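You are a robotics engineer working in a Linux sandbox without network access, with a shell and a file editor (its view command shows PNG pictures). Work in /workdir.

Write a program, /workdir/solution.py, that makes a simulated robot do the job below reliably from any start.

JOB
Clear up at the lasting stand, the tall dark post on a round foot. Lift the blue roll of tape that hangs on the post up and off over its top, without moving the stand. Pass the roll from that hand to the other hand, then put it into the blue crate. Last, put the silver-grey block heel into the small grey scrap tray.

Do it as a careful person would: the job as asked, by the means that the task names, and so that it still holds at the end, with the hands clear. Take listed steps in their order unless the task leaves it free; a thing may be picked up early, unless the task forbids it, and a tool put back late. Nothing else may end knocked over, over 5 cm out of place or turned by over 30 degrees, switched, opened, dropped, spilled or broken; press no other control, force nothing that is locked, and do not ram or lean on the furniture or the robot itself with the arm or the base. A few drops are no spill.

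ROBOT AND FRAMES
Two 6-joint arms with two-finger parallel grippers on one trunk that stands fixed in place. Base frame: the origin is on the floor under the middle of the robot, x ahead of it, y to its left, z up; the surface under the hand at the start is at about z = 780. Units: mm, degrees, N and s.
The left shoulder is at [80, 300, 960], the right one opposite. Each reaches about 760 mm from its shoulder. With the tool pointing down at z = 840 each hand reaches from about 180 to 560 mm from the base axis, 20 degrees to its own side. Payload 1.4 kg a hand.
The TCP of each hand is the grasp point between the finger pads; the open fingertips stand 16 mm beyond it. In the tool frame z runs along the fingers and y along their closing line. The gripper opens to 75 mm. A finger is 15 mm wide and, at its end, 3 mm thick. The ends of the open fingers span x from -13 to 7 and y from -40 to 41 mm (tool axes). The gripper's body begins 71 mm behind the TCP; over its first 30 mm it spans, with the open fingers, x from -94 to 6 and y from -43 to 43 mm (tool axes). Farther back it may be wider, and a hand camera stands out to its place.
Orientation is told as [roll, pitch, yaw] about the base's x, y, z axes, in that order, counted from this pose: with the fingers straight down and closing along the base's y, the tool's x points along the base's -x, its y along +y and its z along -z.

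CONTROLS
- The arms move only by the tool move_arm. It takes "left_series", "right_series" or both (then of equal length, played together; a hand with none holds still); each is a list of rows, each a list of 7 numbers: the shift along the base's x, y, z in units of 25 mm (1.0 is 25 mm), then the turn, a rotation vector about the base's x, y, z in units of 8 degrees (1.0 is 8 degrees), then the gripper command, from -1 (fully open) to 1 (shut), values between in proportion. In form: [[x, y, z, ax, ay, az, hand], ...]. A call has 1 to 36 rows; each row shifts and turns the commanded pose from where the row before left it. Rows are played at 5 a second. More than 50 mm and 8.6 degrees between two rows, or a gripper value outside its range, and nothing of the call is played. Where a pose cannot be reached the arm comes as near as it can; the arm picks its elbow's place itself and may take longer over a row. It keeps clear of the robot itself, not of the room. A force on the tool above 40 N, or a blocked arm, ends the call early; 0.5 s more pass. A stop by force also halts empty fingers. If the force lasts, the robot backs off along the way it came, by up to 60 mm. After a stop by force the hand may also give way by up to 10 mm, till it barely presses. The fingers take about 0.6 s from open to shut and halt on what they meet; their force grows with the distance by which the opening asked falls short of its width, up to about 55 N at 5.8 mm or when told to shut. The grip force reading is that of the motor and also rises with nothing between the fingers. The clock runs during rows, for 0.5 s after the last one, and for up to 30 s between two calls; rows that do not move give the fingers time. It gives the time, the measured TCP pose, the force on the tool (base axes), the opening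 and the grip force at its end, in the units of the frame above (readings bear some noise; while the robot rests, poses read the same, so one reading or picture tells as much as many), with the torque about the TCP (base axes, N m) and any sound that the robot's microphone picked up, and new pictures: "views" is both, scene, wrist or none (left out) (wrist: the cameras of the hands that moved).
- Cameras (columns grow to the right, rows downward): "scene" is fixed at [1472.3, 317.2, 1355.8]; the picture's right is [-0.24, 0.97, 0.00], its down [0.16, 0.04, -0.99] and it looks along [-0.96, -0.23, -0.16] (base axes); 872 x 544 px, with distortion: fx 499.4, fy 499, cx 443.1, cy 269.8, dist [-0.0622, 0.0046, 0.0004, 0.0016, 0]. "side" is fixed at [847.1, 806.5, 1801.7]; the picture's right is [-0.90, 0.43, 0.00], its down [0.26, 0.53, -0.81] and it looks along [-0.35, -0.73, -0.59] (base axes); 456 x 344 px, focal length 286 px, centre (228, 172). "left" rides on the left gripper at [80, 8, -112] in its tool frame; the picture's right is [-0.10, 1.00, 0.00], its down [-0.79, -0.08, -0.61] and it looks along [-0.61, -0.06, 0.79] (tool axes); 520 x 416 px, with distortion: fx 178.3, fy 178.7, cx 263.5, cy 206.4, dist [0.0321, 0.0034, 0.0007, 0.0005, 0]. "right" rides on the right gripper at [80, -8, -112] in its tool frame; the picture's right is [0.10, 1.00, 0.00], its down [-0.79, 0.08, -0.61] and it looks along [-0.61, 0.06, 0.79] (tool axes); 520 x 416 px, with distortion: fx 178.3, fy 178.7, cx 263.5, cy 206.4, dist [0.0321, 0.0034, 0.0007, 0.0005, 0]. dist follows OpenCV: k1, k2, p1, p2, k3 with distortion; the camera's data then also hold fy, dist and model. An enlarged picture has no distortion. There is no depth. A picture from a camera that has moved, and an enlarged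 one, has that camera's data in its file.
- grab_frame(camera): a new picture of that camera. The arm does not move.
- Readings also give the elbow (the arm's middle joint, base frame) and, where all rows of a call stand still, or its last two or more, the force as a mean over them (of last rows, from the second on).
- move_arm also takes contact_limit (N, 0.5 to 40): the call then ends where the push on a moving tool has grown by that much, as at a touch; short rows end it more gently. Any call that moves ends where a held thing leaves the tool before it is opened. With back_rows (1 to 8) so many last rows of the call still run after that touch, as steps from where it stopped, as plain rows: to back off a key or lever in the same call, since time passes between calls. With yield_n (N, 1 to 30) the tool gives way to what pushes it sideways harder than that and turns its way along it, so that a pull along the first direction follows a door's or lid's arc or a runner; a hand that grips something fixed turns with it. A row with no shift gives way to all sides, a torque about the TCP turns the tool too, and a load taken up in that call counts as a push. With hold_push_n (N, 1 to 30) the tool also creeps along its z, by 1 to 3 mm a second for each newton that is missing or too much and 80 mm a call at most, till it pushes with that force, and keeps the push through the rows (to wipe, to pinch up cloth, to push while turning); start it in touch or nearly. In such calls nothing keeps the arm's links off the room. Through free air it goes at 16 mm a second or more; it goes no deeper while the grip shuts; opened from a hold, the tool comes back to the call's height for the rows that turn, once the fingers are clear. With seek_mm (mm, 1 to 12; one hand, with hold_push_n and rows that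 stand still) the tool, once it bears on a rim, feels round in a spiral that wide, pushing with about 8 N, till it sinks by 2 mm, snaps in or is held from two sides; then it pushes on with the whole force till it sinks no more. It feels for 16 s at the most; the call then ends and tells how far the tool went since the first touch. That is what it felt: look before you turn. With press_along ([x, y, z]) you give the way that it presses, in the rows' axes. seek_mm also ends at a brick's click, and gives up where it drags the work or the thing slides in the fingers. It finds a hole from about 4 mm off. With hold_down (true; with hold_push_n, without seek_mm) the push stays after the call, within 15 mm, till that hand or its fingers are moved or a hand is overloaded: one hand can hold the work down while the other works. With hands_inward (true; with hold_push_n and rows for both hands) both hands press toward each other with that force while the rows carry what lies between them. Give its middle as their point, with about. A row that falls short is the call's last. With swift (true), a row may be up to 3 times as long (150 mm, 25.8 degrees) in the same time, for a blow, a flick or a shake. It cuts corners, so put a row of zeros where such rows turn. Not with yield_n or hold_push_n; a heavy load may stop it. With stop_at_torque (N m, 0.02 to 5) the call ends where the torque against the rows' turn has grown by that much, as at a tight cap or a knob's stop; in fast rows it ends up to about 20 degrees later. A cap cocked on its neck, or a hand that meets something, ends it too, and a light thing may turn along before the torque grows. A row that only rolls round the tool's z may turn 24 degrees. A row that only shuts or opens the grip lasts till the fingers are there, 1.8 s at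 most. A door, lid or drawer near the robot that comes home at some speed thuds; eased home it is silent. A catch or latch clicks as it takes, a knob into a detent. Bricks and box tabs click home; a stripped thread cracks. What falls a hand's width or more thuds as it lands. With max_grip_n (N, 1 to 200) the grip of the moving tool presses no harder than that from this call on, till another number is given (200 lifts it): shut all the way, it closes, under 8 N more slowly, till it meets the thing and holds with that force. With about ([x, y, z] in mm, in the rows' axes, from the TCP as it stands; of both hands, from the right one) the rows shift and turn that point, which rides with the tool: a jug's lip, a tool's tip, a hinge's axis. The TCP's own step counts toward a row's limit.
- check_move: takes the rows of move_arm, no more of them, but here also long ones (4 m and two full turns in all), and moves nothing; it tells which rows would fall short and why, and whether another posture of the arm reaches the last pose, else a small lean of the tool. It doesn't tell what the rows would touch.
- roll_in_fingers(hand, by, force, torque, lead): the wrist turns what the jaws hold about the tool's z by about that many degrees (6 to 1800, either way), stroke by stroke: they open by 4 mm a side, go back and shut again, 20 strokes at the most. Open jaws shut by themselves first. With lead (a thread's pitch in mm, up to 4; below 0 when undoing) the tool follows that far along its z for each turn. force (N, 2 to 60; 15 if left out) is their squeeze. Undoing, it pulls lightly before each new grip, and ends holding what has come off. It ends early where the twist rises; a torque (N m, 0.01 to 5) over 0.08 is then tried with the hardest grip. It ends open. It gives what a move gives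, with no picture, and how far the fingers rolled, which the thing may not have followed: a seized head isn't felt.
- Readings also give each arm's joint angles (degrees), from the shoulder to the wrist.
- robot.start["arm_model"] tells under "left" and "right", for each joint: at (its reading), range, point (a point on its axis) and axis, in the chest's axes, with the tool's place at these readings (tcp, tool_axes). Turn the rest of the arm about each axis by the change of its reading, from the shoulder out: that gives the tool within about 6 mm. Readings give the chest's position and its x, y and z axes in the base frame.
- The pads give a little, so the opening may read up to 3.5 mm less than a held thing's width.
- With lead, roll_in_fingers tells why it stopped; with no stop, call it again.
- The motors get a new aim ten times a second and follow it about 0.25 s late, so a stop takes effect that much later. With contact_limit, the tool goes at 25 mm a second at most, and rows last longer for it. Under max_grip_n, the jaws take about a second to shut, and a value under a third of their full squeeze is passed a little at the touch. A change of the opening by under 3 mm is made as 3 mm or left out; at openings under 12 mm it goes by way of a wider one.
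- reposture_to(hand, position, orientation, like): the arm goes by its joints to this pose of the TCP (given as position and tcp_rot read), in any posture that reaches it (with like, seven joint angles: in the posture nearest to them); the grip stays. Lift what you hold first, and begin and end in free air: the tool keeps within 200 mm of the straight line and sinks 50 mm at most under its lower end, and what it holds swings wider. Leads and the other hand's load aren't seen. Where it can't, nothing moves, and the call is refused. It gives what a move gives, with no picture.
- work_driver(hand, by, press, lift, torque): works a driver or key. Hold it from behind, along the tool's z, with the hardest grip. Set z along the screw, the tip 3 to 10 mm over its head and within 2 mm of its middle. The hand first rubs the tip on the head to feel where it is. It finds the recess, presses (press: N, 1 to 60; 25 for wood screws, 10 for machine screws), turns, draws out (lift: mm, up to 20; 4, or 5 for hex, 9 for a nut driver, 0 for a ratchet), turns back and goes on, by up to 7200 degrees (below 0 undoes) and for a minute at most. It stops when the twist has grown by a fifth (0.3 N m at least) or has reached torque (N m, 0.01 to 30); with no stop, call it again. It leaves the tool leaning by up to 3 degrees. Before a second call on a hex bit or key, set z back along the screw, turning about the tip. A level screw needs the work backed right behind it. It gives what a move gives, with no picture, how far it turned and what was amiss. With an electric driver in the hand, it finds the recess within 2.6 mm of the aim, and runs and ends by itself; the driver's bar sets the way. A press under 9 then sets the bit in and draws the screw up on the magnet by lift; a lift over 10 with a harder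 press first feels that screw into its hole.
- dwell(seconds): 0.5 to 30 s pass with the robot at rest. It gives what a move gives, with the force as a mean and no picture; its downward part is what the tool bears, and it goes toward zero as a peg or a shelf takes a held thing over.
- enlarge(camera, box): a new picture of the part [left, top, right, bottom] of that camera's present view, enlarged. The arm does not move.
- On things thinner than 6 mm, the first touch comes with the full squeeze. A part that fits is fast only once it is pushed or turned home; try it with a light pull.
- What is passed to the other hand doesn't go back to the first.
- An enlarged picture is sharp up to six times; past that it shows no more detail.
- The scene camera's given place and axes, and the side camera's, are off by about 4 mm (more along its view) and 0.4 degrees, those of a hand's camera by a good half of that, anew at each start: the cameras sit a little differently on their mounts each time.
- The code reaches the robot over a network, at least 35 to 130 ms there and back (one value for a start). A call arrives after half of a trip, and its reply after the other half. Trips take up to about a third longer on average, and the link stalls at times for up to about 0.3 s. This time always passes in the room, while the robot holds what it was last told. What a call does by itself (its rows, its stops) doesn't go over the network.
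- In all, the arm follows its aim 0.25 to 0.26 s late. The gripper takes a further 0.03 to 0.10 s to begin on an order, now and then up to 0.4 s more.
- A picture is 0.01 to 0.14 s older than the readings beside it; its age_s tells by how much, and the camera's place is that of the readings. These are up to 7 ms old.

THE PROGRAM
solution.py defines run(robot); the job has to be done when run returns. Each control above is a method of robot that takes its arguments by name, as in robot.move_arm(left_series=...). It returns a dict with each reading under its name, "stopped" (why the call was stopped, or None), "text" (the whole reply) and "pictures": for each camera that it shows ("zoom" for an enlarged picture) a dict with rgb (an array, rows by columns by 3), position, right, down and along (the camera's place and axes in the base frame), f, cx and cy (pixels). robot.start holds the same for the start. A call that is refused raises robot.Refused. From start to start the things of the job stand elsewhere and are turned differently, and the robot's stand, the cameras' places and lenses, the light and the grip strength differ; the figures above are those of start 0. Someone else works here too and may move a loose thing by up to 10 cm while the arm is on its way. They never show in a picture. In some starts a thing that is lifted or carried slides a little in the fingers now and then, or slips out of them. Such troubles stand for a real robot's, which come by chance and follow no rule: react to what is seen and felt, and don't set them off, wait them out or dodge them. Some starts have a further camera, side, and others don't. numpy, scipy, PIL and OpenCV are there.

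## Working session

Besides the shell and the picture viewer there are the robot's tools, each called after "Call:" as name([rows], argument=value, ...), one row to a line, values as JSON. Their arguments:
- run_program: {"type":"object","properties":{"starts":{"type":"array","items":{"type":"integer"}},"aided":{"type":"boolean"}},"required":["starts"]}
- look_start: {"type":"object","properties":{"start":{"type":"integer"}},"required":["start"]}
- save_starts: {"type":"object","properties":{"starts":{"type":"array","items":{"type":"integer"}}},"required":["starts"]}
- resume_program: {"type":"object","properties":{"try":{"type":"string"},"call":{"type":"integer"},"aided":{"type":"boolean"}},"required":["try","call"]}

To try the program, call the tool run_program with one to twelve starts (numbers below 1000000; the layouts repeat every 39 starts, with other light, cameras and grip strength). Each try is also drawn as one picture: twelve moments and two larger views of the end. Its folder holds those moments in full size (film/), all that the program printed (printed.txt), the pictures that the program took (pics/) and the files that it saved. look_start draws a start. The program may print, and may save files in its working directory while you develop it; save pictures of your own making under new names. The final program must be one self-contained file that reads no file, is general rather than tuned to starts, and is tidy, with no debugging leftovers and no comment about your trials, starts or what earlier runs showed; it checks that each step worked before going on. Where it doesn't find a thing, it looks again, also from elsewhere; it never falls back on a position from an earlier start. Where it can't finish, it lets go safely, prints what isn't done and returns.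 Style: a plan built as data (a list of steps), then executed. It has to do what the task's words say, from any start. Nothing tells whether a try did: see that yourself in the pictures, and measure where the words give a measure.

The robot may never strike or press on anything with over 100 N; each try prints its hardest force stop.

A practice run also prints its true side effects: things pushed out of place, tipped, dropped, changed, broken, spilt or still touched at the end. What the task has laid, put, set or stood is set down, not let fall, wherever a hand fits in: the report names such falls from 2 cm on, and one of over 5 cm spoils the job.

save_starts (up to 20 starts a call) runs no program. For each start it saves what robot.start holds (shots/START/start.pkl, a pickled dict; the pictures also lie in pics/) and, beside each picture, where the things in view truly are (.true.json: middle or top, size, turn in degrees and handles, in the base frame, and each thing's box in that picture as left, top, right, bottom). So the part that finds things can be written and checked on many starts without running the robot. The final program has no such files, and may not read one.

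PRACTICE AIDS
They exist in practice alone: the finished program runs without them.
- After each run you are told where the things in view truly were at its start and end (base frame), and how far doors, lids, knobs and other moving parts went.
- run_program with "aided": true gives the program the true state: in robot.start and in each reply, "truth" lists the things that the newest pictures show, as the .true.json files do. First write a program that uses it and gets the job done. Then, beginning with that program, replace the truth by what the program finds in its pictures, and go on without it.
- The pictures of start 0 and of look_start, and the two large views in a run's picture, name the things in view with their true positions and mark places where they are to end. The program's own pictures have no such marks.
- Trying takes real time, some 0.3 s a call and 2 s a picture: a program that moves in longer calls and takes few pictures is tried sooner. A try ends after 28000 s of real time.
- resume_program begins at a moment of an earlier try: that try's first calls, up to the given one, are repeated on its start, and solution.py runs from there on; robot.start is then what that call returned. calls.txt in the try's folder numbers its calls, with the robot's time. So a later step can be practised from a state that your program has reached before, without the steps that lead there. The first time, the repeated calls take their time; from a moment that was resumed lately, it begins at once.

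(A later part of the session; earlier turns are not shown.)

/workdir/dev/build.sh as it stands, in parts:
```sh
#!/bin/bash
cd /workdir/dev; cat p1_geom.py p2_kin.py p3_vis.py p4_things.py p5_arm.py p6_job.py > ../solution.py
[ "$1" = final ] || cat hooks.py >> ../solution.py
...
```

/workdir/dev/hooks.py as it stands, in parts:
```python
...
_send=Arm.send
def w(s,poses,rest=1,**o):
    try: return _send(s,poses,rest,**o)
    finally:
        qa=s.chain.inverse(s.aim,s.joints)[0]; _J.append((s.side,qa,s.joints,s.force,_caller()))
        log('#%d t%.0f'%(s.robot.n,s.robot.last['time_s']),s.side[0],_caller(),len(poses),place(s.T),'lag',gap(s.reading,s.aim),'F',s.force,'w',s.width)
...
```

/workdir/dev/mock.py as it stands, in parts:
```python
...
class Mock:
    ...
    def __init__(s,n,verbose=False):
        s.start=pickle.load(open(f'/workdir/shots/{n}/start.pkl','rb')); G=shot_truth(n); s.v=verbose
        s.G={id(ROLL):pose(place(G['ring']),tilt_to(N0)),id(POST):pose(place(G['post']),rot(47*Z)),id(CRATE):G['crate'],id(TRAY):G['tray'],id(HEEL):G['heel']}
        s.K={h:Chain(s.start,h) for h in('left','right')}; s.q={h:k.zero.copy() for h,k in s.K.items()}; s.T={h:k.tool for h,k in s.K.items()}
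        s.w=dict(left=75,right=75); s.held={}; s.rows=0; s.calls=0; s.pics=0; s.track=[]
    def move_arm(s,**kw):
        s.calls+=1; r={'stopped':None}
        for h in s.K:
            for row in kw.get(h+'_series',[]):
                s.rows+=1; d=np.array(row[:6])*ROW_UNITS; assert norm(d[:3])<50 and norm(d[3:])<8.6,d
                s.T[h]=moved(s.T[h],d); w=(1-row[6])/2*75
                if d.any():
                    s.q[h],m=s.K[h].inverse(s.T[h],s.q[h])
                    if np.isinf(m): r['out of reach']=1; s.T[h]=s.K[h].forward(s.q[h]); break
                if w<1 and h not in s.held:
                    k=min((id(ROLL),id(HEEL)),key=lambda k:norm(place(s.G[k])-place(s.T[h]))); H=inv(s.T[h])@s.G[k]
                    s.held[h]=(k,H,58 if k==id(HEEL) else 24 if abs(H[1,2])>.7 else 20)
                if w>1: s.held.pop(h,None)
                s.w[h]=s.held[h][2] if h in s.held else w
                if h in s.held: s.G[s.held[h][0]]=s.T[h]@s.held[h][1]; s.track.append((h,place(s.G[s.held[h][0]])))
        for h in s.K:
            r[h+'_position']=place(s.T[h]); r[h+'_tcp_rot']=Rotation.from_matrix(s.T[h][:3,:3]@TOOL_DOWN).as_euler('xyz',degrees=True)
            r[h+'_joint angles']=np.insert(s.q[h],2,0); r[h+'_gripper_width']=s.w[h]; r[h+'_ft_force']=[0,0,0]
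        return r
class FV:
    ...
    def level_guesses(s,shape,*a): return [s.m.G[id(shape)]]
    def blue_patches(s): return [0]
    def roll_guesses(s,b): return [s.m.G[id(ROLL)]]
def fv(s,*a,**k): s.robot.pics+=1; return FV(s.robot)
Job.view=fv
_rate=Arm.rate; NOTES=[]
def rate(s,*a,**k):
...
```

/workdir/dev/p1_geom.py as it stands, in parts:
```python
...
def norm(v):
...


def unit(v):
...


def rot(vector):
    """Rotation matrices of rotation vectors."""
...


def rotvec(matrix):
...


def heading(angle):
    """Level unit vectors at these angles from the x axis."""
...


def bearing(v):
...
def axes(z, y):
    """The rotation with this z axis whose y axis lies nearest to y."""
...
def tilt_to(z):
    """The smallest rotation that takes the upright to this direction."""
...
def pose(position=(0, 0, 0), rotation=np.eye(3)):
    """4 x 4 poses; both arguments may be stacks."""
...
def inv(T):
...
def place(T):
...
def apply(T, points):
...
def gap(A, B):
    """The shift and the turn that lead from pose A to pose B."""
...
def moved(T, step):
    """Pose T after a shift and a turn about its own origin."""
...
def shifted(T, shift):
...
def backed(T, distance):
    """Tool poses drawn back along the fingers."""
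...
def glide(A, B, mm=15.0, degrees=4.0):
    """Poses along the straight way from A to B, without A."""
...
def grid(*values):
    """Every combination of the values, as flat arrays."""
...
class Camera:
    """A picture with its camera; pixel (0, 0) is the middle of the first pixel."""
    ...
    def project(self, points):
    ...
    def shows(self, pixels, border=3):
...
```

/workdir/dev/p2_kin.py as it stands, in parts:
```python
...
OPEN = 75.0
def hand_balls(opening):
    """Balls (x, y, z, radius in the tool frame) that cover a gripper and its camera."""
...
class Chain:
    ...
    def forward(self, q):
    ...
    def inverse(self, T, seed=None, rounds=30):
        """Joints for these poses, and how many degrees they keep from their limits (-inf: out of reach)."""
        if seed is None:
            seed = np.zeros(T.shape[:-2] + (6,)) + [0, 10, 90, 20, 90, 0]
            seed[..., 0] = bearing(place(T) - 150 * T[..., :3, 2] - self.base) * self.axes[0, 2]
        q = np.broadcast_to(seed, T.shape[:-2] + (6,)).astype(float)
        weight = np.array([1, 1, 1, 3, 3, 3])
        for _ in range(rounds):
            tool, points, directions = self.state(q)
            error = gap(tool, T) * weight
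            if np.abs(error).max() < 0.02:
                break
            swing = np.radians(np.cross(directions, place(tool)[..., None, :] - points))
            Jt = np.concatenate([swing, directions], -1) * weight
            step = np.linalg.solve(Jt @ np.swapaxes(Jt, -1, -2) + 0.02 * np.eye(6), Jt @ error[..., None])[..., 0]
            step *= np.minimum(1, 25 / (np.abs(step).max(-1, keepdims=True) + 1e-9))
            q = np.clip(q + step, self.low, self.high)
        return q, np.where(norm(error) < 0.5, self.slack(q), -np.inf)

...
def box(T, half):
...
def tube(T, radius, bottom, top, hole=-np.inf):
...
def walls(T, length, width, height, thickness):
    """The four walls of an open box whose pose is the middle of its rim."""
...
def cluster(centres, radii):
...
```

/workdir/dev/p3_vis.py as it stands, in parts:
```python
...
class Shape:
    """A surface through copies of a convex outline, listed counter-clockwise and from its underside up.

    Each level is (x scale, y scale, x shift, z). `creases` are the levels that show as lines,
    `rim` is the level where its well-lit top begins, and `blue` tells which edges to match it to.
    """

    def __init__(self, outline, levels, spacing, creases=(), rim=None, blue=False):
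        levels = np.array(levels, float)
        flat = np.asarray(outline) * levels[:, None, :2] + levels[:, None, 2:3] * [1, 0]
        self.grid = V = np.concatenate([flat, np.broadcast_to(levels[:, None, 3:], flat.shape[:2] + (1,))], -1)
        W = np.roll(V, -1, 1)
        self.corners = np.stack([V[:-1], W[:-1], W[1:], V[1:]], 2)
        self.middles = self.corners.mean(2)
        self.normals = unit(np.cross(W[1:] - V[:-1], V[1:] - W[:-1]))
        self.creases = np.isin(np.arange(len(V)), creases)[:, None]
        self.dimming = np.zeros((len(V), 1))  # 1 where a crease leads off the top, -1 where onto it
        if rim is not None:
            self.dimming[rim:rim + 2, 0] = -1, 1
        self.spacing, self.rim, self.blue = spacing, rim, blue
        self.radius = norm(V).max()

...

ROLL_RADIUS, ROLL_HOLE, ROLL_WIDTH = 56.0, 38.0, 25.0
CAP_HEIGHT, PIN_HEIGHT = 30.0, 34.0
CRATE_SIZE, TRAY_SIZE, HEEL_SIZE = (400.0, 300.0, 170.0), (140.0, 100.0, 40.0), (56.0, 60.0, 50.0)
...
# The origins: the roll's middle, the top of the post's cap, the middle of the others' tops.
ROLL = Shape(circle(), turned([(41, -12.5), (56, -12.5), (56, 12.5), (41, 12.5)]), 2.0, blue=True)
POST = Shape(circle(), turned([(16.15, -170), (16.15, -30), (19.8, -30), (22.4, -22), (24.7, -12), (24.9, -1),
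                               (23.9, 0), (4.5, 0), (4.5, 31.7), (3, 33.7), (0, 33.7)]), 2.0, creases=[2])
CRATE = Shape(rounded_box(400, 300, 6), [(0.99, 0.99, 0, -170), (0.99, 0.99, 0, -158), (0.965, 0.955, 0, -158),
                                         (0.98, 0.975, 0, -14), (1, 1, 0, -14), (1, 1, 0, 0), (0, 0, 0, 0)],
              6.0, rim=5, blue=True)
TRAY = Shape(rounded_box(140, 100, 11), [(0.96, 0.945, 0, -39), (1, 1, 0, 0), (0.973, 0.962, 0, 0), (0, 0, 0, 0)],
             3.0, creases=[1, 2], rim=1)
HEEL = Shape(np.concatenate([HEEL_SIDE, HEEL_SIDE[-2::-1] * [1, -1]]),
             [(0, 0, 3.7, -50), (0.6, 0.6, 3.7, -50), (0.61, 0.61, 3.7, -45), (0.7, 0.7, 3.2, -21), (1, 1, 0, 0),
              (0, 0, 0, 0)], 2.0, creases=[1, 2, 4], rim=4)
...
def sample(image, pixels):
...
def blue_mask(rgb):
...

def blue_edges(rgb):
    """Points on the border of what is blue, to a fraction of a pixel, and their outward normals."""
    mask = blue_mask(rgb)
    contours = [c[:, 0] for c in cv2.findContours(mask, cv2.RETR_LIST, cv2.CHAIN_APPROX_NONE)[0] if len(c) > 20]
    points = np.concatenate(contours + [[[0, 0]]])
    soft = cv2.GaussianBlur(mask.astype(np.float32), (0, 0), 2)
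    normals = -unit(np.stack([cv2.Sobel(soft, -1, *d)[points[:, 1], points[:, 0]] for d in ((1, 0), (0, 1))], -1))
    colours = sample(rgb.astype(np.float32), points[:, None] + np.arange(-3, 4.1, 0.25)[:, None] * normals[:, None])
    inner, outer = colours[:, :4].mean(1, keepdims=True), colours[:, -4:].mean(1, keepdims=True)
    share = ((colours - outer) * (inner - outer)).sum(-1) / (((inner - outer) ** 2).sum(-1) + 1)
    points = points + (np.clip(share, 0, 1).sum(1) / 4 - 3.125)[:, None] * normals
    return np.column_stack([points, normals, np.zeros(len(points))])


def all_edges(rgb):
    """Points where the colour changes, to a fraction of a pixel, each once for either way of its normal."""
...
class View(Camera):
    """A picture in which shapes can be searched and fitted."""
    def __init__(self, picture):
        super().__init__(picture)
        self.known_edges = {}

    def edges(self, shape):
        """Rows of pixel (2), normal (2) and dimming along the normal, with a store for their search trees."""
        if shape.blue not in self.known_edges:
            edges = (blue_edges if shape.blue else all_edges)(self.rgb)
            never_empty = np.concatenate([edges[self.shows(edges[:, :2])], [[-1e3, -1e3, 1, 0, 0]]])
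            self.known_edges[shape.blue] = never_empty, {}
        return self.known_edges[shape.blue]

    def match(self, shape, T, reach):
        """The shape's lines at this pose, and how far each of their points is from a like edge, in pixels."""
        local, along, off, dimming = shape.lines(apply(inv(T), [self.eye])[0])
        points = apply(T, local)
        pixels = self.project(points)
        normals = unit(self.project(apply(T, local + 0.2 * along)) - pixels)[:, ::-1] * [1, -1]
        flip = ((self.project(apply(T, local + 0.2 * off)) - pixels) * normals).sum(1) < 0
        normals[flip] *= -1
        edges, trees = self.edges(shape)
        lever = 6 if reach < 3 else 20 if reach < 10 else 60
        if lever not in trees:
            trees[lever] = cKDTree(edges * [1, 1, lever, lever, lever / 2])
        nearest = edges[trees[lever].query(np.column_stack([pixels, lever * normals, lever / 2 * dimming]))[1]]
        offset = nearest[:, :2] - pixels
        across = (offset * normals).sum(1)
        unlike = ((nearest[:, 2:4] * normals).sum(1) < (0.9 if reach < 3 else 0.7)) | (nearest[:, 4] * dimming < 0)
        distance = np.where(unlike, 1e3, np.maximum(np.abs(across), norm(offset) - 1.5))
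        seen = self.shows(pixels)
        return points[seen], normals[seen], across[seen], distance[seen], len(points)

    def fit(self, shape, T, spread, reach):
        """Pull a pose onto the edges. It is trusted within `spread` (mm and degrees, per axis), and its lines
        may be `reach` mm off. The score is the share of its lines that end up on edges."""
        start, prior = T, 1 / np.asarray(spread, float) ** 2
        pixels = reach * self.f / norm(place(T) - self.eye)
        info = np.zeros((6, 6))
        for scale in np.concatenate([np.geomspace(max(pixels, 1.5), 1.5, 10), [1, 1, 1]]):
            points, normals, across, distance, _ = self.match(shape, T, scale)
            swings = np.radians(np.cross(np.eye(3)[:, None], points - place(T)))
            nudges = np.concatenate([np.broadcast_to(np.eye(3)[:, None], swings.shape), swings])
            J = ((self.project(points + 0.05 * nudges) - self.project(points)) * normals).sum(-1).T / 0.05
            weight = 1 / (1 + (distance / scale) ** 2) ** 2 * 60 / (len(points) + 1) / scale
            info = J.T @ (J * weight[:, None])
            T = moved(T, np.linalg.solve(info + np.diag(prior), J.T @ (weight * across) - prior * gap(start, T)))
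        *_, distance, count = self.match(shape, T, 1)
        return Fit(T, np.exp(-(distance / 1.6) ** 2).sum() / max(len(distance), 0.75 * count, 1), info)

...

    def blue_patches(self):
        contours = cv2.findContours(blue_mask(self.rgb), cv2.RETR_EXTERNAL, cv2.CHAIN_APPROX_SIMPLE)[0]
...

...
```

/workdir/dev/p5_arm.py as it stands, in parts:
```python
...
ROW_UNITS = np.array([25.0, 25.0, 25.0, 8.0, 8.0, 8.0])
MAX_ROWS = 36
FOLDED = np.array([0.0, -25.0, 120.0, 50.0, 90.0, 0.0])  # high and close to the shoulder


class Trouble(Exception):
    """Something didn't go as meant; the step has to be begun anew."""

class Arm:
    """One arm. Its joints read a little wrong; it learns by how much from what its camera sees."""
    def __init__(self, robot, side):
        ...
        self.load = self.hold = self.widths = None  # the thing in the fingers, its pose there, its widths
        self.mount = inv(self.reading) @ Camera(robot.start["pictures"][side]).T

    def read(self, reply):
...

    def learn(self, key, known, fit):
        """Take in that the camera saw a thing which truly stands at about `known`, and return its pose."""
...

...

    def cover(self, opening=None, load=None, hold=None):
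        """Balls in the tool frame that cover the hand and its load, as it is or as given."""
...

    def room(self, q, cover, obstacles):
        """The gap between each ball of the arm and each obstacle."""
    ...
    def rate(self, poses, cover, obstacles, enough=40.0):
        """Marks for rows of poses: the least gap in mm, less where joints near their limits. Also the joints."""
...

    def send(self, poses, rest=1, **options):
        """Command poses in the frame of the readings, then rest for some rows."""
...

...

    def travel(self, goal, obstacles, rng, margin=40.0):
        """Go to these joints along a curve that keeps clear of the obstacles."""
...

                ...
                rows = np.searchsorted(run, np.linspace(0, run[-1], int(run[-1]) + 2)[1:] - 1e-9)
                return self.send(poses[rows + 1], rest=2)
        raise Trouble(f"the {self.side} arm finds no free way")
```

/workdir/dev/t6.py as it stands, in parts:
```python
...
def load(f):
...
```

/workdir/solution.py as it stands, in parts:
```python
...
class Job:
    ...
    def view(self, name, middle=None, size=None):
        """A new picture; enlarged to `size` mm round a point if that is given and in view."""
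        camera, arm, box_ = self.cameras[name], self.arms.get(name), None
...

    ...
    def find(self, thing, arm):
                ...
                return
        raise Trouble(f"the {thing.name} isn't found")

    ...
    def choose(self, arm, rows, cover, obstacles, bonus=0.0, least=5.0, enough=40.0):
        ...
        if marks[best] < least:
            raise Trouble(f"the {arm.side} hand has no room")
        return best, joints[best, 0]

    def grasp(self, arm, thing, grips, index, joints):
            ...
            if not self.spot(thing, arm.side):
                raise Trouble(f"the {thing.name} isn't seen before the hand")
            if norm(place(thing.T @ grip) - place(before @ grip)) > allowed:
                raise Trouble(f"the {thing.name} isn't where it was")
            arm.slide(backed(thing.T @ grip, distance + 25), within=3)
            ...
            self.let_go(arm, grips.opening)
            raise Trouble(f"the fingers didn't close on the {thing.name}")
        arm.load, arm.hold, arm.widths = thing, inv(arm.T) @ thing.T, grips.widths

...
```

```bash
cd /workdir/dev; python3 - <<'E'
s=open('p2_kin.py').read()
s=s.replace("""            q = np.clip(q + step, self.low, self.high)
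        return q, np.where(norm(error) < 0.5, self.slack(q), -np.inf)""","""            q = q + step
            q[..., :5] = np.clip(q[..., :5], self.low[:5], self.high[:5])
            q[..., 5] = (q[..., 5] + 180) % 360 - 180
        return q, np.where((norm(error) < 0.5) & (np.abs(q[..., 5]) < self.high[5]), self.slack(q), -np.inf)""")
open('p2_kin.py','w').write(s)
s=open('p3_vis.py').read()
s=s.replace('''    def __init__(self, outline, levels, spacing, creases=(), rim=None, blue=False):''','''    def __init__(self, outline, levels, spacing, creases=(), rim=None, blue=False, share=0.75):''')
s=s.replace('''    `rim` is the level where its well-lit top begins, and `blue` tells which edges to match it to.
''','''    `rim` is the level where its well-lit top begins, `blue` tells which edges to match it to,
    and `share` is the part of its lines that has to show for a full score.
''')
s=s.replace("self.spacing, self.rim, self.blue = spacing, rim, blue\n        self.radius = norm(V).max()","self.spacing, self.rim, self.blue, self.share = spacing, rim, blue, share")
s=s.replace("(41, 12.5)]), 2.0, blue=True)","(41, 12.5)]), 2.0, blue=True, share=0.5)")
s=s.replace('''def blue_edges(rgb):
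    """Points on the border of what is blue, to a fraction of a pixel, and their outward normals."""
    mask = blue_mask(rgb)
''','''def blue_edges(rgb, mask):
    """Points on the border of what is blue, to a fraction of a pixel, and their outward normals."""
''')
s=s.replace("        self.known_edges = {}\n","        self.blue, self.known_edges = blue_mask(self.rgb), {}\n")
s=s.replace("edges = (blue_edges if shape.blue else all_edges)(self.rgb)","edges = blue_edges(self.rgb, self.blue) if shape.blue else all_edges(self.rgb)")
s=s.replace('''        seen = self.shows(pixels)
        return points''','''        seen = self.shows(pixels)
        if shape.blue and reach <= 1:  # a line with blue on both sides can't be judged
            seen &= ~sample(self.blue, pixels[:, None] + np.array([[-2], [2], [5]]) * normals[:, None]).all(1)
        return points''')
s=s.replace("0.75 * count, 1)","shape.share * count, 1)")
a=s.index("    def blue_patches(self):")
s=s[:a]+'''    def roll_guesses(self):
        """For each patch of blue, and each hole in one, the poses of the roll that could make it."""
        contours, family = cv2.findContours(self.blue, cv2.RETR_CCOMP, cv2.CHAIN_APPROX_SIMPLE)
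        tilts, leans = grid([-70, -45, -25, -8, 8, 25, 45, 70], [-10, 10])
        for k, contour in enumerate(contours):
            if cv2.contourArea(contour) < 40:
                continue
            rays = self.rays(cv2.convexHull(contour)[:, 0])
            a, b = np.unravel_index((rays @ rays.T).argmin(), (len(rays),) * 2)
            toward, long = unit(rays[a] + rays[b]), unit(rays[a] - rays[b])
            short = np.cross(toward, long)
            is_hole = family[0, k, 3] >= 0
            distance = 2 * (ROLL_CORE if is_hole else ROLL_RADIUS + 1) / norm(rays[a] - rays[b])
            middle = self.eye + distance * unit(toward + short * ((rays @ short).max() + (rays @ short).min()) / 2)
            normals = rot(leans[:, None] * toward) @ rot(tilts[:, None] * long) @ short
            behind = normals * np.sign(normals @ toward)[:, None] * is_hole * ROLL_WIDTH / 2
            yield pose(middle + behind, axes(normals, long))


'''
s=s.replace("ROLL_RADIUS, ROLL_HOLE, ROLL_WIDTH = 56.0, 38.0, 25.0","ROLL_RADIUS, ROLL_CORE, ROLL_HOLE, ROLL_WIDTH = 56.0, 41.0, 38.0, 25.0  # the tape is wound on a card core")
open('p3_vis.py','w').write(s)

s=open('p5_arm.py').read()
a=s.index("    def learn("); b=s.index("    def cover(")
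s=s[:a]+'''    def learn(self, anchor, fit):
        """Take in that the camera saw a thing whose true pose is roughly known. Returns its pose as now reckoned."""
        blur = np.linalg.inv(fit.info + 1e-3 * np.eye(6)) + np.diag([2.0] * 3 + [0.6] * 3) ** 2
        in_tool = inv(self.T) @ fit.T
        self.sightings.append((anchor, self.joints, in_tool, np.linalg.inv(np.linalg.cholesky(blur))))
        anchors = {id(sighting[0]): sighting[0] for sighting in self.sightings}

        def misfit(x):
            errors = dict(zip(anchors, x[6:].reshape(-1, 6)))
            parts = [x[:6] / JOINT_DOUBT] + [errors[key] / anchors[key].doubt for key in anchors]
            for known, joints, seen, weight in self.sightings:
                T, truth = self.chain.forward(joints + x[:6]) @ seen, moved(known.T, errors[id(known)])
                lean = np.cross(truth[:3, 2], T[:3, 2]) * np.sign(truth[:3, 2] @ T[:3, 2])
                parts.append(weight @ np.concatenate([place(T) - place(truth), np.degrees(lean)]))
            return np.concatenate(parts)
        self.offset = least_squares(misfit, np.zeros(6 + 6 * len(anchors)), loss="soft_l1", f_scale=2).x[:6]
        return self.T @ in_tool

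'''+s[b:]
s=s.replace('''  # high and close to the shoulder
''','''  # high and close to the shoulder
JOINT_DOUBT = 1.2  # how far off a joint's reading tends to be

Anchor = namedtuple("Anchor", "T doubt")  # a pose and how far off it may be, per axis
''')
a=s.index("    def send("); b=s.index("    def travel(")
s=s[:a]+'''    def send(self, poses, rest=2):
        """Command poses in the frame of the readings, then rest for some rows."""
        poses = [self.aim, *poses]
        steps = [gap(A, B) / ROW_UNITS for A, B in zip(poses, poses[1:])] + [np.zeros(6)] * rest
        rows = [[*map(float, step), 1 - 2 * self.opening / OPEN] for step in steps]
        for first in range(0, len(rows), MAX_ROWS):
            reply = self.robot.move_arm(**{f"{self.side}_series": rows[first:first + MAX_ROWS]})
            self.read(reply)
            why = reply["stopped"] or next((key for key in reply if "out of reach" in key), None)
            if why:
                self.read(self.robot.dwell(seconds=1.0))
            self.feel_load()
            if why:
                self.aim = self.reading
                raise Trouble(f"the {self.side} arm stopped: {why}")
        self.aim = poses[-1]

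    def feel_load(self):
        """Carry the load's pose along, and notice if the fingers have lost it."""
        if self.load:
            self.load.T = self.T @ self.hold
            if self.width < self.widths[0]:
                lost, self.load, self.aim = self.load, None, self.reading
                raise Trouble(f"the {lost.name} has left the {self.side} hand")

    def set_opening(self, opening):
        self.opening = opening
        self.send([], rest=5)

    def slide(self, target, pace=10.0):
        """Go straight to a pose; the command leads the tool by as much as it does now."""
        lag = gap(self.reading, self.aim)
        if norm(lag[:3]) > 35:
            self.aim, target = moved(self.aim, -lag / 2), None
        if target is None:
            self.aim = moved(self.aim, lag / 2)
            self.send(glide(self.aim, self.reading))
            raise Trouble(f"the {self.side} arm is held back")
        q, slack = self.chain.inverse(glide(self.T, target, pace, pace / 3), self.q)
        if np.isinf(slack).any():
            raise Trouble(f"the {self.side} arm can't reach")
        self.send(moved(self.chain.forward(q - self.offset), lag))

    def settle(self, target, within):
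        """Make up for the joints' friction till the tool is so many mm from a pose."""
        for _ in range(3):
            miss = gap(self.T, target)
            if norm(miss * [1, 1, 1, 1.5, 1.5, 1.5]) > within:
                self.slide(moved(self.T, 0.8 * miss))

    def lower_till_borne(self, expected):
        """Go on down in short steps till the load rests on something, about `expected` mm below."""
        top, stalls = place(self.T)[2], 0
        while stalls < 2 and top - place(self.T)[2] < expected + 25:
            before = place(self.T)[2]
            self.send([shifted(self.aim, -4 * Z)], rest=1)
            stalls = stalls + 1 if before - place(self.T)[2] < 1.5 else 0
            if top - place(self.T)[2] < expected - 12 and gap(self.reading, self.aim)[2] > -22:
                stalls = 0
        sunk = top - place(self.T)[2]
        self.send([shifted(self.aim, 7 * Z)], rest=1)
        return sunk

'''+s[b:]
s=s.replace('''        if norm(lag[:3]) > 35:
            self.aim, target = moved(self.aim, -lag / 2), None
        if target is None:
            self.aim = moved(self.aim, lag / 2)
            self.send''','''        if norm(lag[:3]) > 35:
            self.send''')
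s=s.replace("return self.send(poses[rows + 1], rest=2)","return self.send(poses[rows + 1], rest=3)")
open('p5_arm.py','w').write(s)
E
cat > p4_things.py <<'E'
# ---------------------------------------------------------------- the job's things

Grips = namedtuple("Grips", "poses opening widths")  # tool poses in a thing's frame; the least and most width


def upward(T):
    """The z axis of a pose, reversed if it points down."""
    return T[:3, 2] * (1 if T[2, 2] >= 0 else -1)


def levelled(T):
    return pose(place(T), tilt_to(upward(T)).T @ T[:3, :3])


class Thing:
    """A thing of the job and its pose as last seen.

    A fit counts from the score `good` on; `size` is the radius that an enlarged picture of it should cover.
    """

    name, shape, good, size = "", None, 0.5, None
    spread, reach = (15, 15, 10, 1.5, 1.5, 15), 6

    def __init__(self):
        self.T = None

    def starts(self, view, T):
        """Where to begin fits of a thing that is near this pose."""
        T = levelled(T)
        return [T] + [guess for dz in (-8, 0, 8) for guess in view.level_guesses(self.shape, place(T) + dz * Z, 40, 1)]

    def refine(self, view, T):
        """The best fit near this pose."""
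        return max((view.fit(self.shape, start, self.spread, self.reach) for start in self.starts(view, T)),
                   key=lambda fit: fit.score)

    def candidates(self, view, bench):
        """Fits anywhere over the bench, the best first."""
        fits = [view.fit(self.shape, T, self.spread, self.reach) for T in self.guesses(view, bench)]
        kept = []
        for fit in sorted(fits, key=lambda fit: -fit.score):
            if all(norm(place(fit.T) - place(other.T)) > 30 for other in kept):
                kept.append(fit)
        return kept


class Post(Thing):
    """The stand; its x axis points to the wing screw, on which the roll's high side rests."""

    name, shape, good, size = "stand", POST, 0.42, 95.0
    spread, reach = (6, 6, 8, 2, 2, 0.1), 4
    HEIGHT, FOOT_RADIUS, FOOT_HEIGHT = 500.0, 165.0, 11.0

    @staticmethod
    def under(roll):
        """Where the post's top must be for the roll to hang like this."""
        return pose(place(roll), rot(bearing(-upward(roll)) * Z)) @ pose([-4, 0, 45])

    def starts(self, view, T):
        return [shifted(T, dz * Z) for dz in (0, -8, 8)]

    def threads(self, roll):
        x, y, z = place(roll.T) - place(self.T)
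        return np.hypot(x, y) < ROLL_HOLE and -150 < z < PIN_HEIGHT + ROLL_WIDTH

    def solids(self):
        T = self.T
        return [tube(T, 17, -self.HEIGHT, 0), tube(T, 25, -CAP_HEIGHT, 0), tube(T, 5, 0, PIN_HEIGHT),
                box(T @ pose([33, 0, -45]), [18, 8, 15]),
                tube(T, self.FOOT_RADIUS, -self.HEIGHT, self.FOOT_HEIGHT - self.HEIGHT)]


class Roll(Thing):
    name, shape, good, size = "roll", ROLL, 0.55, 95.0
    spread, reach = (30, 30, 30, 25, 25, 25), 12
    WALL = (ROLL_RADIUS + ROLL_HOLE) / 2
    balls = np.column_stack([WALL * heading(np.arange(0, 360, 30)), np.full(12, 16.0)])

    def starts(self, view, T):
        return [T]

    def guesses(self, view, bench):
        def over_bench(point):
            return norm((point - bench)[:2]) < 700 and -60 < (point - bench)[2] < 700
        return [T for Ts in view.roll_guesses() if over_bench(place(Ts[0])) for T in Ts]

    def solids(self):
        return [tube(self.T, ROLL_RADIUS, -ROLL_WIDTH / 2, ROLL_WIDTH / 2, ROLL_HOLE)]

    @staticmethod
    def by_faces():
        """From outside, a finger on either face."""
        angle, side = grid(np.arange(0, 360, 10), [1, -1])
        out = heading(angle)
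        return Grips(pose((ROLL_RADIUS - 2) * out, axes(-out, side[:, None] * Z)), 60.0, (18.0, 29.0))

    @classmethod
    def by_wall(cls, pitches):
        """From either face, a finger in the hole and one outside."""
        angle, side, face, pitch = grid(np.arange(0, 360, 15), [1, -1], [1, -1], pitches)
        out, up = heading(angle), face[:, None] * Z
        square = pose(cls.WALL * out + (ROLL_WIDTH / 2 - 3) * up, axes(-up, side[:, None] * out))
        return Grips(square @ pose(5 * X, rot(-pitch[:, None] * Y)), 45.0, (12.0, 26.0))

    def grips(self):
        return [self.by_wall([20, 30, 40]), self.by_faces()]


class Heel(Thing):
    name, shape, good, size = "heel", HEEL, 0.62, 70.0
    balls = np.array([(x, y, -12, 15) for x in (-12, 15) for y in (-15, 15)] + [(3, 0, -30, 21)], float)

    def guesses(self, view, bench):
        return view.level_guesses(HEEL, bench + (HEEL_SIZE[2] + 7) * Z, 450, 6)

    def solids(self):
        return [tube(self.T, 33, -HEEL_SIZE[2], 0)]

    def grips(self):
        """From above, across its sides or from its flat to its back."""
        angle, pitch = grid([0, 80, 90, 100, 180, 260, 270, 280], [10, 20, 30, 40, 48])
        return [Grips(pose([3, 0, -9], axes(-Z, heading(angle)) @ rot(-pitch[:, None] * Y)), OPEN, (45.0, 66.0))]


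class Container(Thing):
    """An open box. Its origin is the middle of its rim; `area` is how far off the middle a thing may be put."""

    outside, wall, bottom, area = (0, 0, 0), 0.0, 0.0, (0, 0)

    def solids(self):
        return walls(self.T, *self.outside, self.wall)

    def spots(self):
        x, y = grid(*(np.linspace(-half, half, 5 if half > 30 else 3) for half in self.area))
        return apply(self.T, np.column_stack([x, y, np.full(len(x), self.bottom - self.outside[2])]))

    def holds(self, thing):
        x, y, z = apply(inv(self.T), [place(thing.T)])[0]
        return abs(x) < self.outside[0] / 2 - 15 and abs(y) < self.outside[1] / 2 - 15 and z < 75 - self.outside[2]


class Crate(Container):
    name, shape, good = "crate", CRATE, 0.48
    spread, reach = (30, 30, 20, 4, 4, 8), 20
    outside, wall, bottom, area = CRATE_SIZE, 12.0, 4.0, (110, 60)

    def starts(self, view, T):
        return [T]

    def guesses(self, view, bench):
        return view.level_guesses(CRATE, bench + CRATE_SIZE[2] * Z, 600, 8)


class Tray(Container):
    name, shape, good, size = "tray", TRAY, 0.6, 115.0
    outside, wall, bottom, area = TRAY_SIZE, 3.0, 4.0, (14, 4)

    def guesses(self, view, bench):
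        return [T for dz in (-8, 8) for T in view.level_guesses(TRAY, bench + (TRAY_SIZE[2] + dz) * Z, 450, 4)]


E
cat > p6_job.py <<'E'
# ---------------------------------------------------------------- the robot at the bench

BENCH_HEIGHT = 780.0
GAZE = unit([-0.16, 0, 1])  # the middle of what a hand's camera sees past the fingers, in the tool frame
TRUNK = [box(pose([0, 0, 860]), [100, 400, 45]), tube(pose(), 45, 900, 1600)]
UNSEEN = box(pose([1420, 0, 1000]), [1000, 2000, 1000])  # shunned till the stand and the crate are found


class Workplace:
    """The arms, the cameras and the things, with ways to find, take and put down a thing."""

    def __init__(self, robot):
        self.robot, self.rng = robot, np.random.default_rng(0)
        self.arms = {side: Arm(robot, side) for side in ("left", "right")}
        self.things = self.post, self.roll, self.crate, self.heel, self.tray = Post(), Roll(), Crate(), Heel(), Tray()
        self.cameras = {name: Camera(picture) for name, picture in robot.start["pictures"].items()}
        self.fixed = [name for name in ("scene", "side") if name in self.cameras]
        self.bench = np.array([550.0, 0.0, BENCH_HEIGHT])  # the middle of the work

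    def obstacles(self, arm, *ignored):
        """What this arm has to keep clear of; the bench comes first."""
        found = [box(pose([1000, 0, BENCH_HEIGHT - 500]), [850, 2000, 500]), *TRUNK]
        if self.post.T is None or self.crate.T is None:
            found.append(UNSEEN)
        for other in self.arms.values():
            if other is not arm and other not in ignored:
                found.append(cluster(*other.chain.balls(other.q, hand_balls(other.width))))
        for thing in self.things:
            if thing.T is not None and thing is not arm.load and thing not in ignored:
                found += thing.solids()
        return found

    def travel(self, arm, joints, margin=40.0):
        arm.travel(joints, self.obstacles(arm), self.rng, margin)

    def choose(self, arm, marks, joints, least, bonus=0.0):
        """The index of the best marked way to hold the tool."""
        if not (marks >= least).any():
            raise Trouble(f"the {arm.side} hand has no room")
        return np.argmax(np.where(marks >= least, marks + bonus - norm(joints[:, 0] - arm.q) / 30, -np.inf))

    # ------------------------------------------------------------ seeing

    def view(self, name, middle=None, size=None):
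        """A new picture; enlarged to `size` mm round a point if that is given and in view."""
        camera, arm, window = self.cameras[name], self.arms.get(name), None
        if arm:
            camera.T = arm.T @ arm.mount
        if size:
            pixel, whole = camera.project(middle), np.array([camera.width, camera.height])
            half = camera.f * size / max((middle - camera.eye) @ camera.T[:3, 2], 1) * whole / camera.height
            if camera.shows(pixel) and half[1] < camera.height / 2:
                corner = np.clip(pixel - half, 0, whole - 2 * half)
                window = [int(v) for v in (*corner, *(corner + 2 * half))]
        if window:
            view = View(self.robot.enlarge(camera=name, box=window)["pictures"]["zoom"])
        else:
            view = View(self.robot.grab_frame(camera=name)["pictures"][name])
        if arm:
            view.T = arm.T @ inv(arm.reading) @ view.T
        return view

    def sight(self, thing, name, T):
        """The fit of a thing near this pose, or None."""
        fit = thing.refine(self.view(name, place(T), thing.size), T)
        return fit if fit.score >= thing.good else None

    def search(self, thing, name):
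        """Fits of a thing anywhere in a camera's view; a small one is checked in an enlarged picture."""
        for rough in thing.candidates(self.view(name), self.bench)[:3]:
            if rough.score > 0.6 * thing.good:
                fit = self.sight(thing, name, rough.T) if thing.size else rough
                if fit and fit.score >= thing.good:
                    yield fit

    def spot(self, thing, name):
        """Look for a thing with one camera, first where it was. Returns the fit, or None."""
        fit = (thing.T is not None and self.sight(thing, name, thing.T)) or next(self.search(thing, name), None)
        if fit:
            thing.T = fit.T
        return fit

    def look_at(self, arm, target, distances, elevations, margin=45.0, unlike=()):
        """Bring a hand's camera to where it sees a point freely, if possible along a new ray. Returns the ray."""
        n, uniform = 1500, self.rng.uniform
        azimuth, elevation = bearing(target - arm.chain.base) + uniform(-80, 80, n), uniform(*elevations, n)
        across = heading(azimuth + 90)
        turn = rot(elevation[:, None] * across) @ axes(heading(azimuth), across) @ rot(uniform(-110, 110, (n, 1)) * Z)
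        rays = turn @ GAZE
        eyes = target - rays * uniform(*distances, (n, 1))
        obstacles = self.obstacles(arm)
        marks, joints = arm.rate(pose(eyes - turn @ place(arm.mount), turn)[:, None], arm.cover(), obstacles, margin)
        line = target + (eyes - target)[:, None] * np.linspace(0.35, 1, 15)[:, None]
        hidden = np.min([distance(line).min(-1) for distance in obstacles if distance is not UNSEEN], 0)
        bonus = np.minimum(hidden, 50) + sum(30 * np.minimum(norm(rays - ray), 0.8) for ray in unlike)
        best = self.choose(arm, marks, joints, margin / 2, bonus - norm(joints[:, 0] - arm.q) / 10)
        self.travel(arm, joints[best, 0], margin)
        return rays[best]

    def find(self, thing, arm):
        """Get a close and central look at a thing with a hand's camera, searching from several places."""
        rays, lead = [], thing.T is not None
        for attempt in range(8):
            if not lead and attempt % 2:
                lead = any(self.spot(thing, name) for name in self.fixed)
            if lead:
                target, distances = place(thing.T), (220, 340)
            else:
                target, distances = self.bench + min(attempt, 3) * self.rng.uniform(-70, 70, 3) * [1, 1, 0], (330, 480)
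            rays.append(self.look_at(arm, target, distances, (35, 75), unlike=rays[-2:]))
            found = self.spot(thing, arm.side)
            if found and lead and norm(place(thing.T) - target) < 70:
                return
            lead = bool(found)
        raise Trouble(f"the {thing.name} isn't found")

    def check_hold(self, arm):
        """See how the load sits in the fingers. Returns the picture."""
        thing = arm.load
        view = self.view(arm.side, place(thing.T), thing.size)
        fit = view.fit(thing.shape, thing.T, (8, 8, 8, 10, 10, 10), 8)
        if fit.score > 0.4:
            thing.T, arm.hold = fit.T, inv(arm.T) @ fit.T
        return view

    # ------------------------------------------------------------ handling

    def grasp(self, arm, thing, grips, index, joints):
        """Go to one of a thing's grips, looking again on the way, and shut the fingers."""
        target = thing.T @ grips.poses[index]
        arm.set_opening(grips.opening)
        self.travel(arm, joints)
        try:
            for stations, allowed in (((65, 48, 35), 30), ((22, 10, 0), 10)):
                if not self.spot(thing, arm.side):
                    raise Trouble(f"the {thing.name} isn't seen before the hand")
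                tools = thing.T @ grips.poses
                misses = norm(gap(target, tools) * [1, 1, 1, 0.7, 0.7, 0.7])
                if misses.min() > allowed:
                    raise Trouble(f"the {thing.name} isn't where it was")
                target = tools[misses.argmin()]
                for station in stations:
                    arm.slide(backed(target, station))
                arm.settle(backed(target, station), within=4)
            arm.set_opening(0)
            if not grips.widths[0] <= arm.width <= grips.widths[1]:
                raise Trouble(f"the fingers didn't close on the {thing.name}")
        except Trouble:
            arm.set_opening(grips.opening)
            arm.slide(backed(target, 80))
            raise
        arm.load, arm.hold, arm.widths = thing, inv(arm.T) @ thing.T, grips.widths

    def let_go(self, arm, opening):
        """Open the fingers and draw them back."""
        arm.load, start = None, arm.T
        arm.set_opening(opening)
        for station in (12, 30, 65):
            arm.slide(backed(start, station))

    def rate_places(self, arm, thing, hold, rest, spots, step=10):
        """Ways to set a thing, held like this, down on one of the spots with the rotation `rest` or a turn of it."""
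        k, yaw = grid(range(len(spots)), np.arange(0, 360, step))
        height = -(thing.shape.grid @ rest[2]).min()
        tools = pose(spots[k.astype(int)] + height * Z, rot(yaw[:, None] * Z) @ rest) @ inv(hold)
        obstacles = self.obstacles(arm, thing)
        rows = np.stack([shifted(tools, 60 * Z), tools, backed(tools, 65)], 1)
        opened, joints = arm.rate(rows, hand_balls(arm.width + 14), obstacles[1:], 45)
        carried = arm.room(joints[:, 1], arm.cover(arm.width, thing, hold), obstacles[1:]).min(-1)
        low = arm.room(joints[:, 1], hand_balls(arm.width + 14), obstacles[:1]).min(-1)
        marks = np.where(low > -4, np.minimum(opened, carried), -np.inf)
        return tools, marks, joints, -norm(spots[k.astype(int)] - spots.mean(0)) / 12

    def pick_up(self, arm, thing, container=None):
        """Take a thing from where it lies, in a way that also suits the container it is meant for."""
        self.find(thing, arm)
        for grips in thing.grips():
            tools = thing.T @ grips.poses
            marks, joints = arm.rate(np.stack([backed(tools, 80), tools, shifted(tools, 50 * Z)], 1),
                                     hand_balls(grips.opening), self.obstacles(arm, thing))
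            for k in np.argsort(-marks)[:12] if container else ():
                later = self.rate_places(arm, thing, inv(grips.poses[k]), thing.T[:3, :3], container.spots(), 20)[1]
                marks[k] = 100 + min(marks[k], max(later.max(), -3))
            marks -= 100 * bool(container)
            if marks.max() > -4:
                break
        index = self.choose(arm, marks, joints, -4)
        self.grasp(arm, thing, grips, index, joints[index, 0])
        arm.slide(shifted(arm.T, 50 * Z))

    def set_down(self, arm, spots, container=None):
        """Set the load down on one of the spots, let go of it and draw back."""
        thing = arm.load
        self.check_hold(arm)
        rest = levelled(thing.T)[:3, :3]
        tools, marks, joints, bonus = self.rate_places(arm, thing, arm.hold, rest, spots)
        best = self.choose(arm, marks, joints, 2, bonus)
        goal = tools[best] @ arm.hold
        self.travel(arm, joints[best, 0])
        self.check_hold(arm)
        if container:
            before = container.T
            if not any(self.spot(container, name) for name in ([arm.side] if container.size else self.fixed)):
                raise Trouble(f"the {container.name} isn't seen")
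            if norm(place(container.T) - place(before)) > 25:
                raise Trouble(f"the {container.name} isn't where it was")
            goal = shifted(goal, place(container.T) - place(before))
        target = goal @ inv(arm.hold)
        for height in (42, 28, 16):
            arm.slide(shifted(target, height * Z))
        arm.lower_till_borne((place(arm.T) - place(target))[2])
        self.let_go(arm, min(max(arm.width + 14, 40), OPEN))


# ---------------------------------------------------------------- the job's steps

class Job(Workplace):
    def __init__(self, robot):
        super().__init__(robot)
        self.giver = self.taker = None
        self.anchors = {}

    def raise_hands(self):
        for arm in self.arms.values():
            if place(arm.T)[2] < BENCH_HEIGHT + 200:
                outward = heading(bearing(place(arm.T) - arm.chain.base) + 90)
                high = [*place(arm.T)[:2], BENCH_HEIGHT + 260]
                arm.slide(pose(high, rot(-28 * outward) @ axes(-Z, arm.T[:3, 1])), pace=15)
            arm.slide(arm.chain.forward(FOLDED), pace=20)

    def anchor(self, thing, name):
        """Note where a camera that doesn't depend on the arm in question has seen a thing."""
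        shift, lean = (7, 1.0) if name in self.fixed else (40, 5.0)
        if thing is self.crate:
            thing.T = levelled(pose([*place(thing.T)[:2], BENCH_HEIGHT + CRATE_SIZE[2]], thing.T[:3, :3]))
            self.anchors[thing] = Anchor(thing.T, np.array([shift, shift, 5, 0.2, 0.2, 0.2]))
        else:
            self.anchors[thing] = Anchor(thing.T, np.array([shift] * 3 + [lean] * 3))

    def survey_with(self, name):
        if self.crate.T is None and self.spot(self.crate, name):
            self.anchor(self.crate, name)
        for roll in self.search(self.roll, name) if self.post.T is None else ():
            if self.sight(self.post, name, Post.under(roll.T)):
                self.roll.T, self.post.T = roll.T, Post.under(roll.T)
                self.anchor(self.roll, name)
                break
        return self.crate.T is not None and self.post.T is not None

    def survey(self):
        if not any(self.survey_with(name) for name in self.fixed):
            for height, y, side in ((400, -300, "right"), (120, 300, "left"), (400, 300, "left"), (120, -300, "right")):
                target = self.bench + [0, y, height] + self.rng.uniform(-60, 60, 3)
                self.look_at(self.arms[side], target, (350, 650), (-10, 50))
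                found = self.survey_with(side)
                self.travel(self.arms[side], FOLDED)
                if found:
                    break
            else:
                raise Trouble("the crate, or the roll on its post, isn't found")
        self.bench[:2] = (place(self.post.T) + place(self.crate.T))[:2] / 2
        sides = ("right", "left") if place(self.post.T)[1] < place(self.crate.T)[1] else ("left", "right")
        self.giver, self.taker = (self.arms[side] for side in sides)

    def calibrate(self, role, name, looks):
        """Let an arm learn its errors by looking at a thing from some directions."""
        arm, thing, rays = getattr(self, role), getattr(self, name), []
        where = ((380, 600), (25, 80)) if thing is self.crate else ((260, 360), (-5, 35))
        for _ in range(looks + 3):
            anchor = self.anchors[thing]
            rays.append(self.look_at(arm, place(anchor.T), *where, margin=70, unlike=rays[-1:]))
            fit = self.spot(thing, arm.side)
            if fit and norm(place(fit.T) - place(anchor.T)) < 80:
                thing.T = arm.learn(anchor, fit)
                looks -= 1
                if not looks:
                    return
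        raise Trouble(f"the {arm.side} hand doesn't see the {thing.name}")

    def fold(self, role):
        self.travel(getattr(self, role), FOLDED)

    def take_hanging_roll(self):
        arm, roll, post = self.giver, self.roll, self.post
        roll.T = pose(place(roll.T), tilt_to(upward(roll.T)))
        post.T = Post.under(roll.T)
        grips = roll.by_faces()
        hanging, level = roll.T @ grips.poses, pose(place(post.T) - 8 * Z) @ grips.poses
        marks, joints = arm.rate(np.stack([backed(hanging, 90), hanging, level, shifted(level, 80 * Z)], 1),
                                 hand_balls(grips.opening), self.obstacles(arm, roll))
        index = self.choose(arm, marks, joints, 0)
        self.grasp(arm, roll, grips, index, joints[index, 0])
        post.T = Post.under(roll.T)

    def centre_on_post(self):
        """See how the roll sits in the fingers, and how far to the side the post is."""
        view, post = self.check_hold(self.giver), self.post
        fit = post.refine(view, post.T)
        if fit.score >= post.good:
            side = unit(np.cross(Z, place(post.T) - view.eye))
            post.T = shifted(post.T, side * np.clip((place(fit.T) - place(post.T)) @ side, -6, 6))

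    def lift_off(self):
        """Swing the roll level about its high side, then lift it straight over the cap and the pin."""
        arm, roll, post = self.giver, self.roll, self.post
        if not arm.load:
            self.take_hanging_roll()
        self.centre_on_post()
        tilt, first = rotvec(tilt_to(upward(roll.T))), place(roll.T) - place(post.T)
        last = np.array([0, 0, max(first[2], -8)])
        for share in (0.15, 0.35, 0.55, 0.78, 1.0):
            rise = 1 - np.sinc(norm(tilt) * (1 - share) / 180) * (1 - share) / np.sinc(norm(tilt) / 180)
            middle = place(post.T) + first + (last - first) * [share, share, rise]
            arm.slide(pose(middle, rot(tilt * (1 - share)) @ levelled(roll.T)[:3, :3]) @ inv(arm.hold), pace=5)
            if share in (0.55, 1.0):
                self.centre_on_post()
        for height in (6, 22, 45, PIN_HEIGHT + 45):
            if height > last[2]:
                arm.slide(pose(place(post.T) + height * Z, levelled(roll.T)[:3, :3]) @ inv(arm.hold), pace=7)

    def hand_over(self):
        giver, taker, roll = self.giver, self.taker, self.roll
        self.check_hold(giver)
        n, uniform = 2000, self.rng.uniform
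        grips = roll.by_wall([30])
        middles = self.bench + np.column_stack([uniform(-150, 30, n), uniform(-180, 180, n), uniform(120, 330, n)])
        rolls = pose(middles, rot(uniform(-180, 180, (n, 1)) * Z) @ levelled(roll.T)[:3, :3])
        marks, held = giver.rate((rolls @ inv(giver.hold))[:, None], giver.cover(), self.obstacles(giver, taker))
        which = np.argsort(-marks)[:150].repeat(20)
        tools = rolls[which] @ grips.poses[self.rng.integers(len(grips.poses), size=len(which))]
        taking, joints = taker.rate(np.stack([backed(tools, 80), tools], 1), hand_balls(grips.opening),
                                    self.obstacles(taker, giver, roll))
        between = taker.room(joints[:, 1], hand_balls(grips.opening),
                             [cluster(*giver.chain.balls(held[which, 0], hand_balls(50)))]).min(-1)
        best = self.choose(giver, np.min([marks[which], taking, between + 10], 0), held[which], 10,
                           -norm(middles[which] - self.bench) / 30)
        self.travel(giver, held[which[best], 0])
        self.check_hold(giver)
        tools = roll.T @ grips.poses
        marks, joints = taker.rate(np.stack([backed(tools, 80), tools], 1), hand_balls(grips.opening),
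                                   self.obstacles(taker, roll))
        index = self.choose(taker, marks, joints, 3)
        self.grasp(taker, roll, grips, index, joints[index, 0])
        self.let_go(giver, 55)
        taker.send([])

    def put_into(self, role, name, container_name):
        arm, thing, container = (getattr(self, key) for key in (role, name, container_name))
        if container.T is None:
            self.find(container, arm)
        if not arm.load:
            self.pick_up(arm, thing, container)
        self.set_down(arm, container.spots(), container)
        if not (self.spot(thing, arm.side) and container.holds(thing)):
            raise Trouble(f"the {thing.name} isn't seen in the {container.name}")


Step = namedtuple("Step", "text action arguments")

PLAN = [
    Step("raise the hands", Job.raise_hands, ()),
    Step("find the stand, the roll and the crate", Job.survey, ()),
    Step("check the second arm by the crate", Job.calibrate, ("taker", "crate", 2)),
    Step("draw the second hand back", Job.fold, ("taker",)),
    Step("check the first arm by the crate", Job.calibrate, ("giver", "crate", 1)),
    Step("check the first arm by the roll", Job.calibrate, ("giver", "roll", 2)),
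    Step("lift the roll off the post", Job.lift_off, ()),
    Step("pass the roll to the other hand", Job.hand_over, ()),
    Step("draw the first hand back", Job.fold, ("giver",)),
    Step("put the roll into the crate", Job.put_into, ("taker", "roll", "crate")),
    Step("take the second hand clear", Job.fold, ("taker",)),
    Step("put the heel into the tray", Job.put_into, ("giver", "heel", "tray")),
    Step("take the first hand clear", Job.fold, ("giver",)),
]


def run(robot):
    job = Job(robot)
    for step in PLAN:
        for _ in range(3):
            try:
                step.action(job, *step.arguments)
                break
            except Trouble as trouble:
                print(f"{step.text}: {trouble}")
        else:
            return
E
python3 - <<'E'
s=open('/workdir/dev/mock.py').read()
s=s.replace("""    def blue_patches(s): return [0]
    def roll_guesses(s,b): return [s.m.G[id(ROLL)]]""","""    def roll_guesses(s): return [s.m.G[id(ROLL)][None]]
    eye=np.zeros(3)""")
s=s.replace("    def move_arm(s,**kw):","    def dwell(s,seconds): return s.move_arm()\n    def move_arm(s,**kw):")
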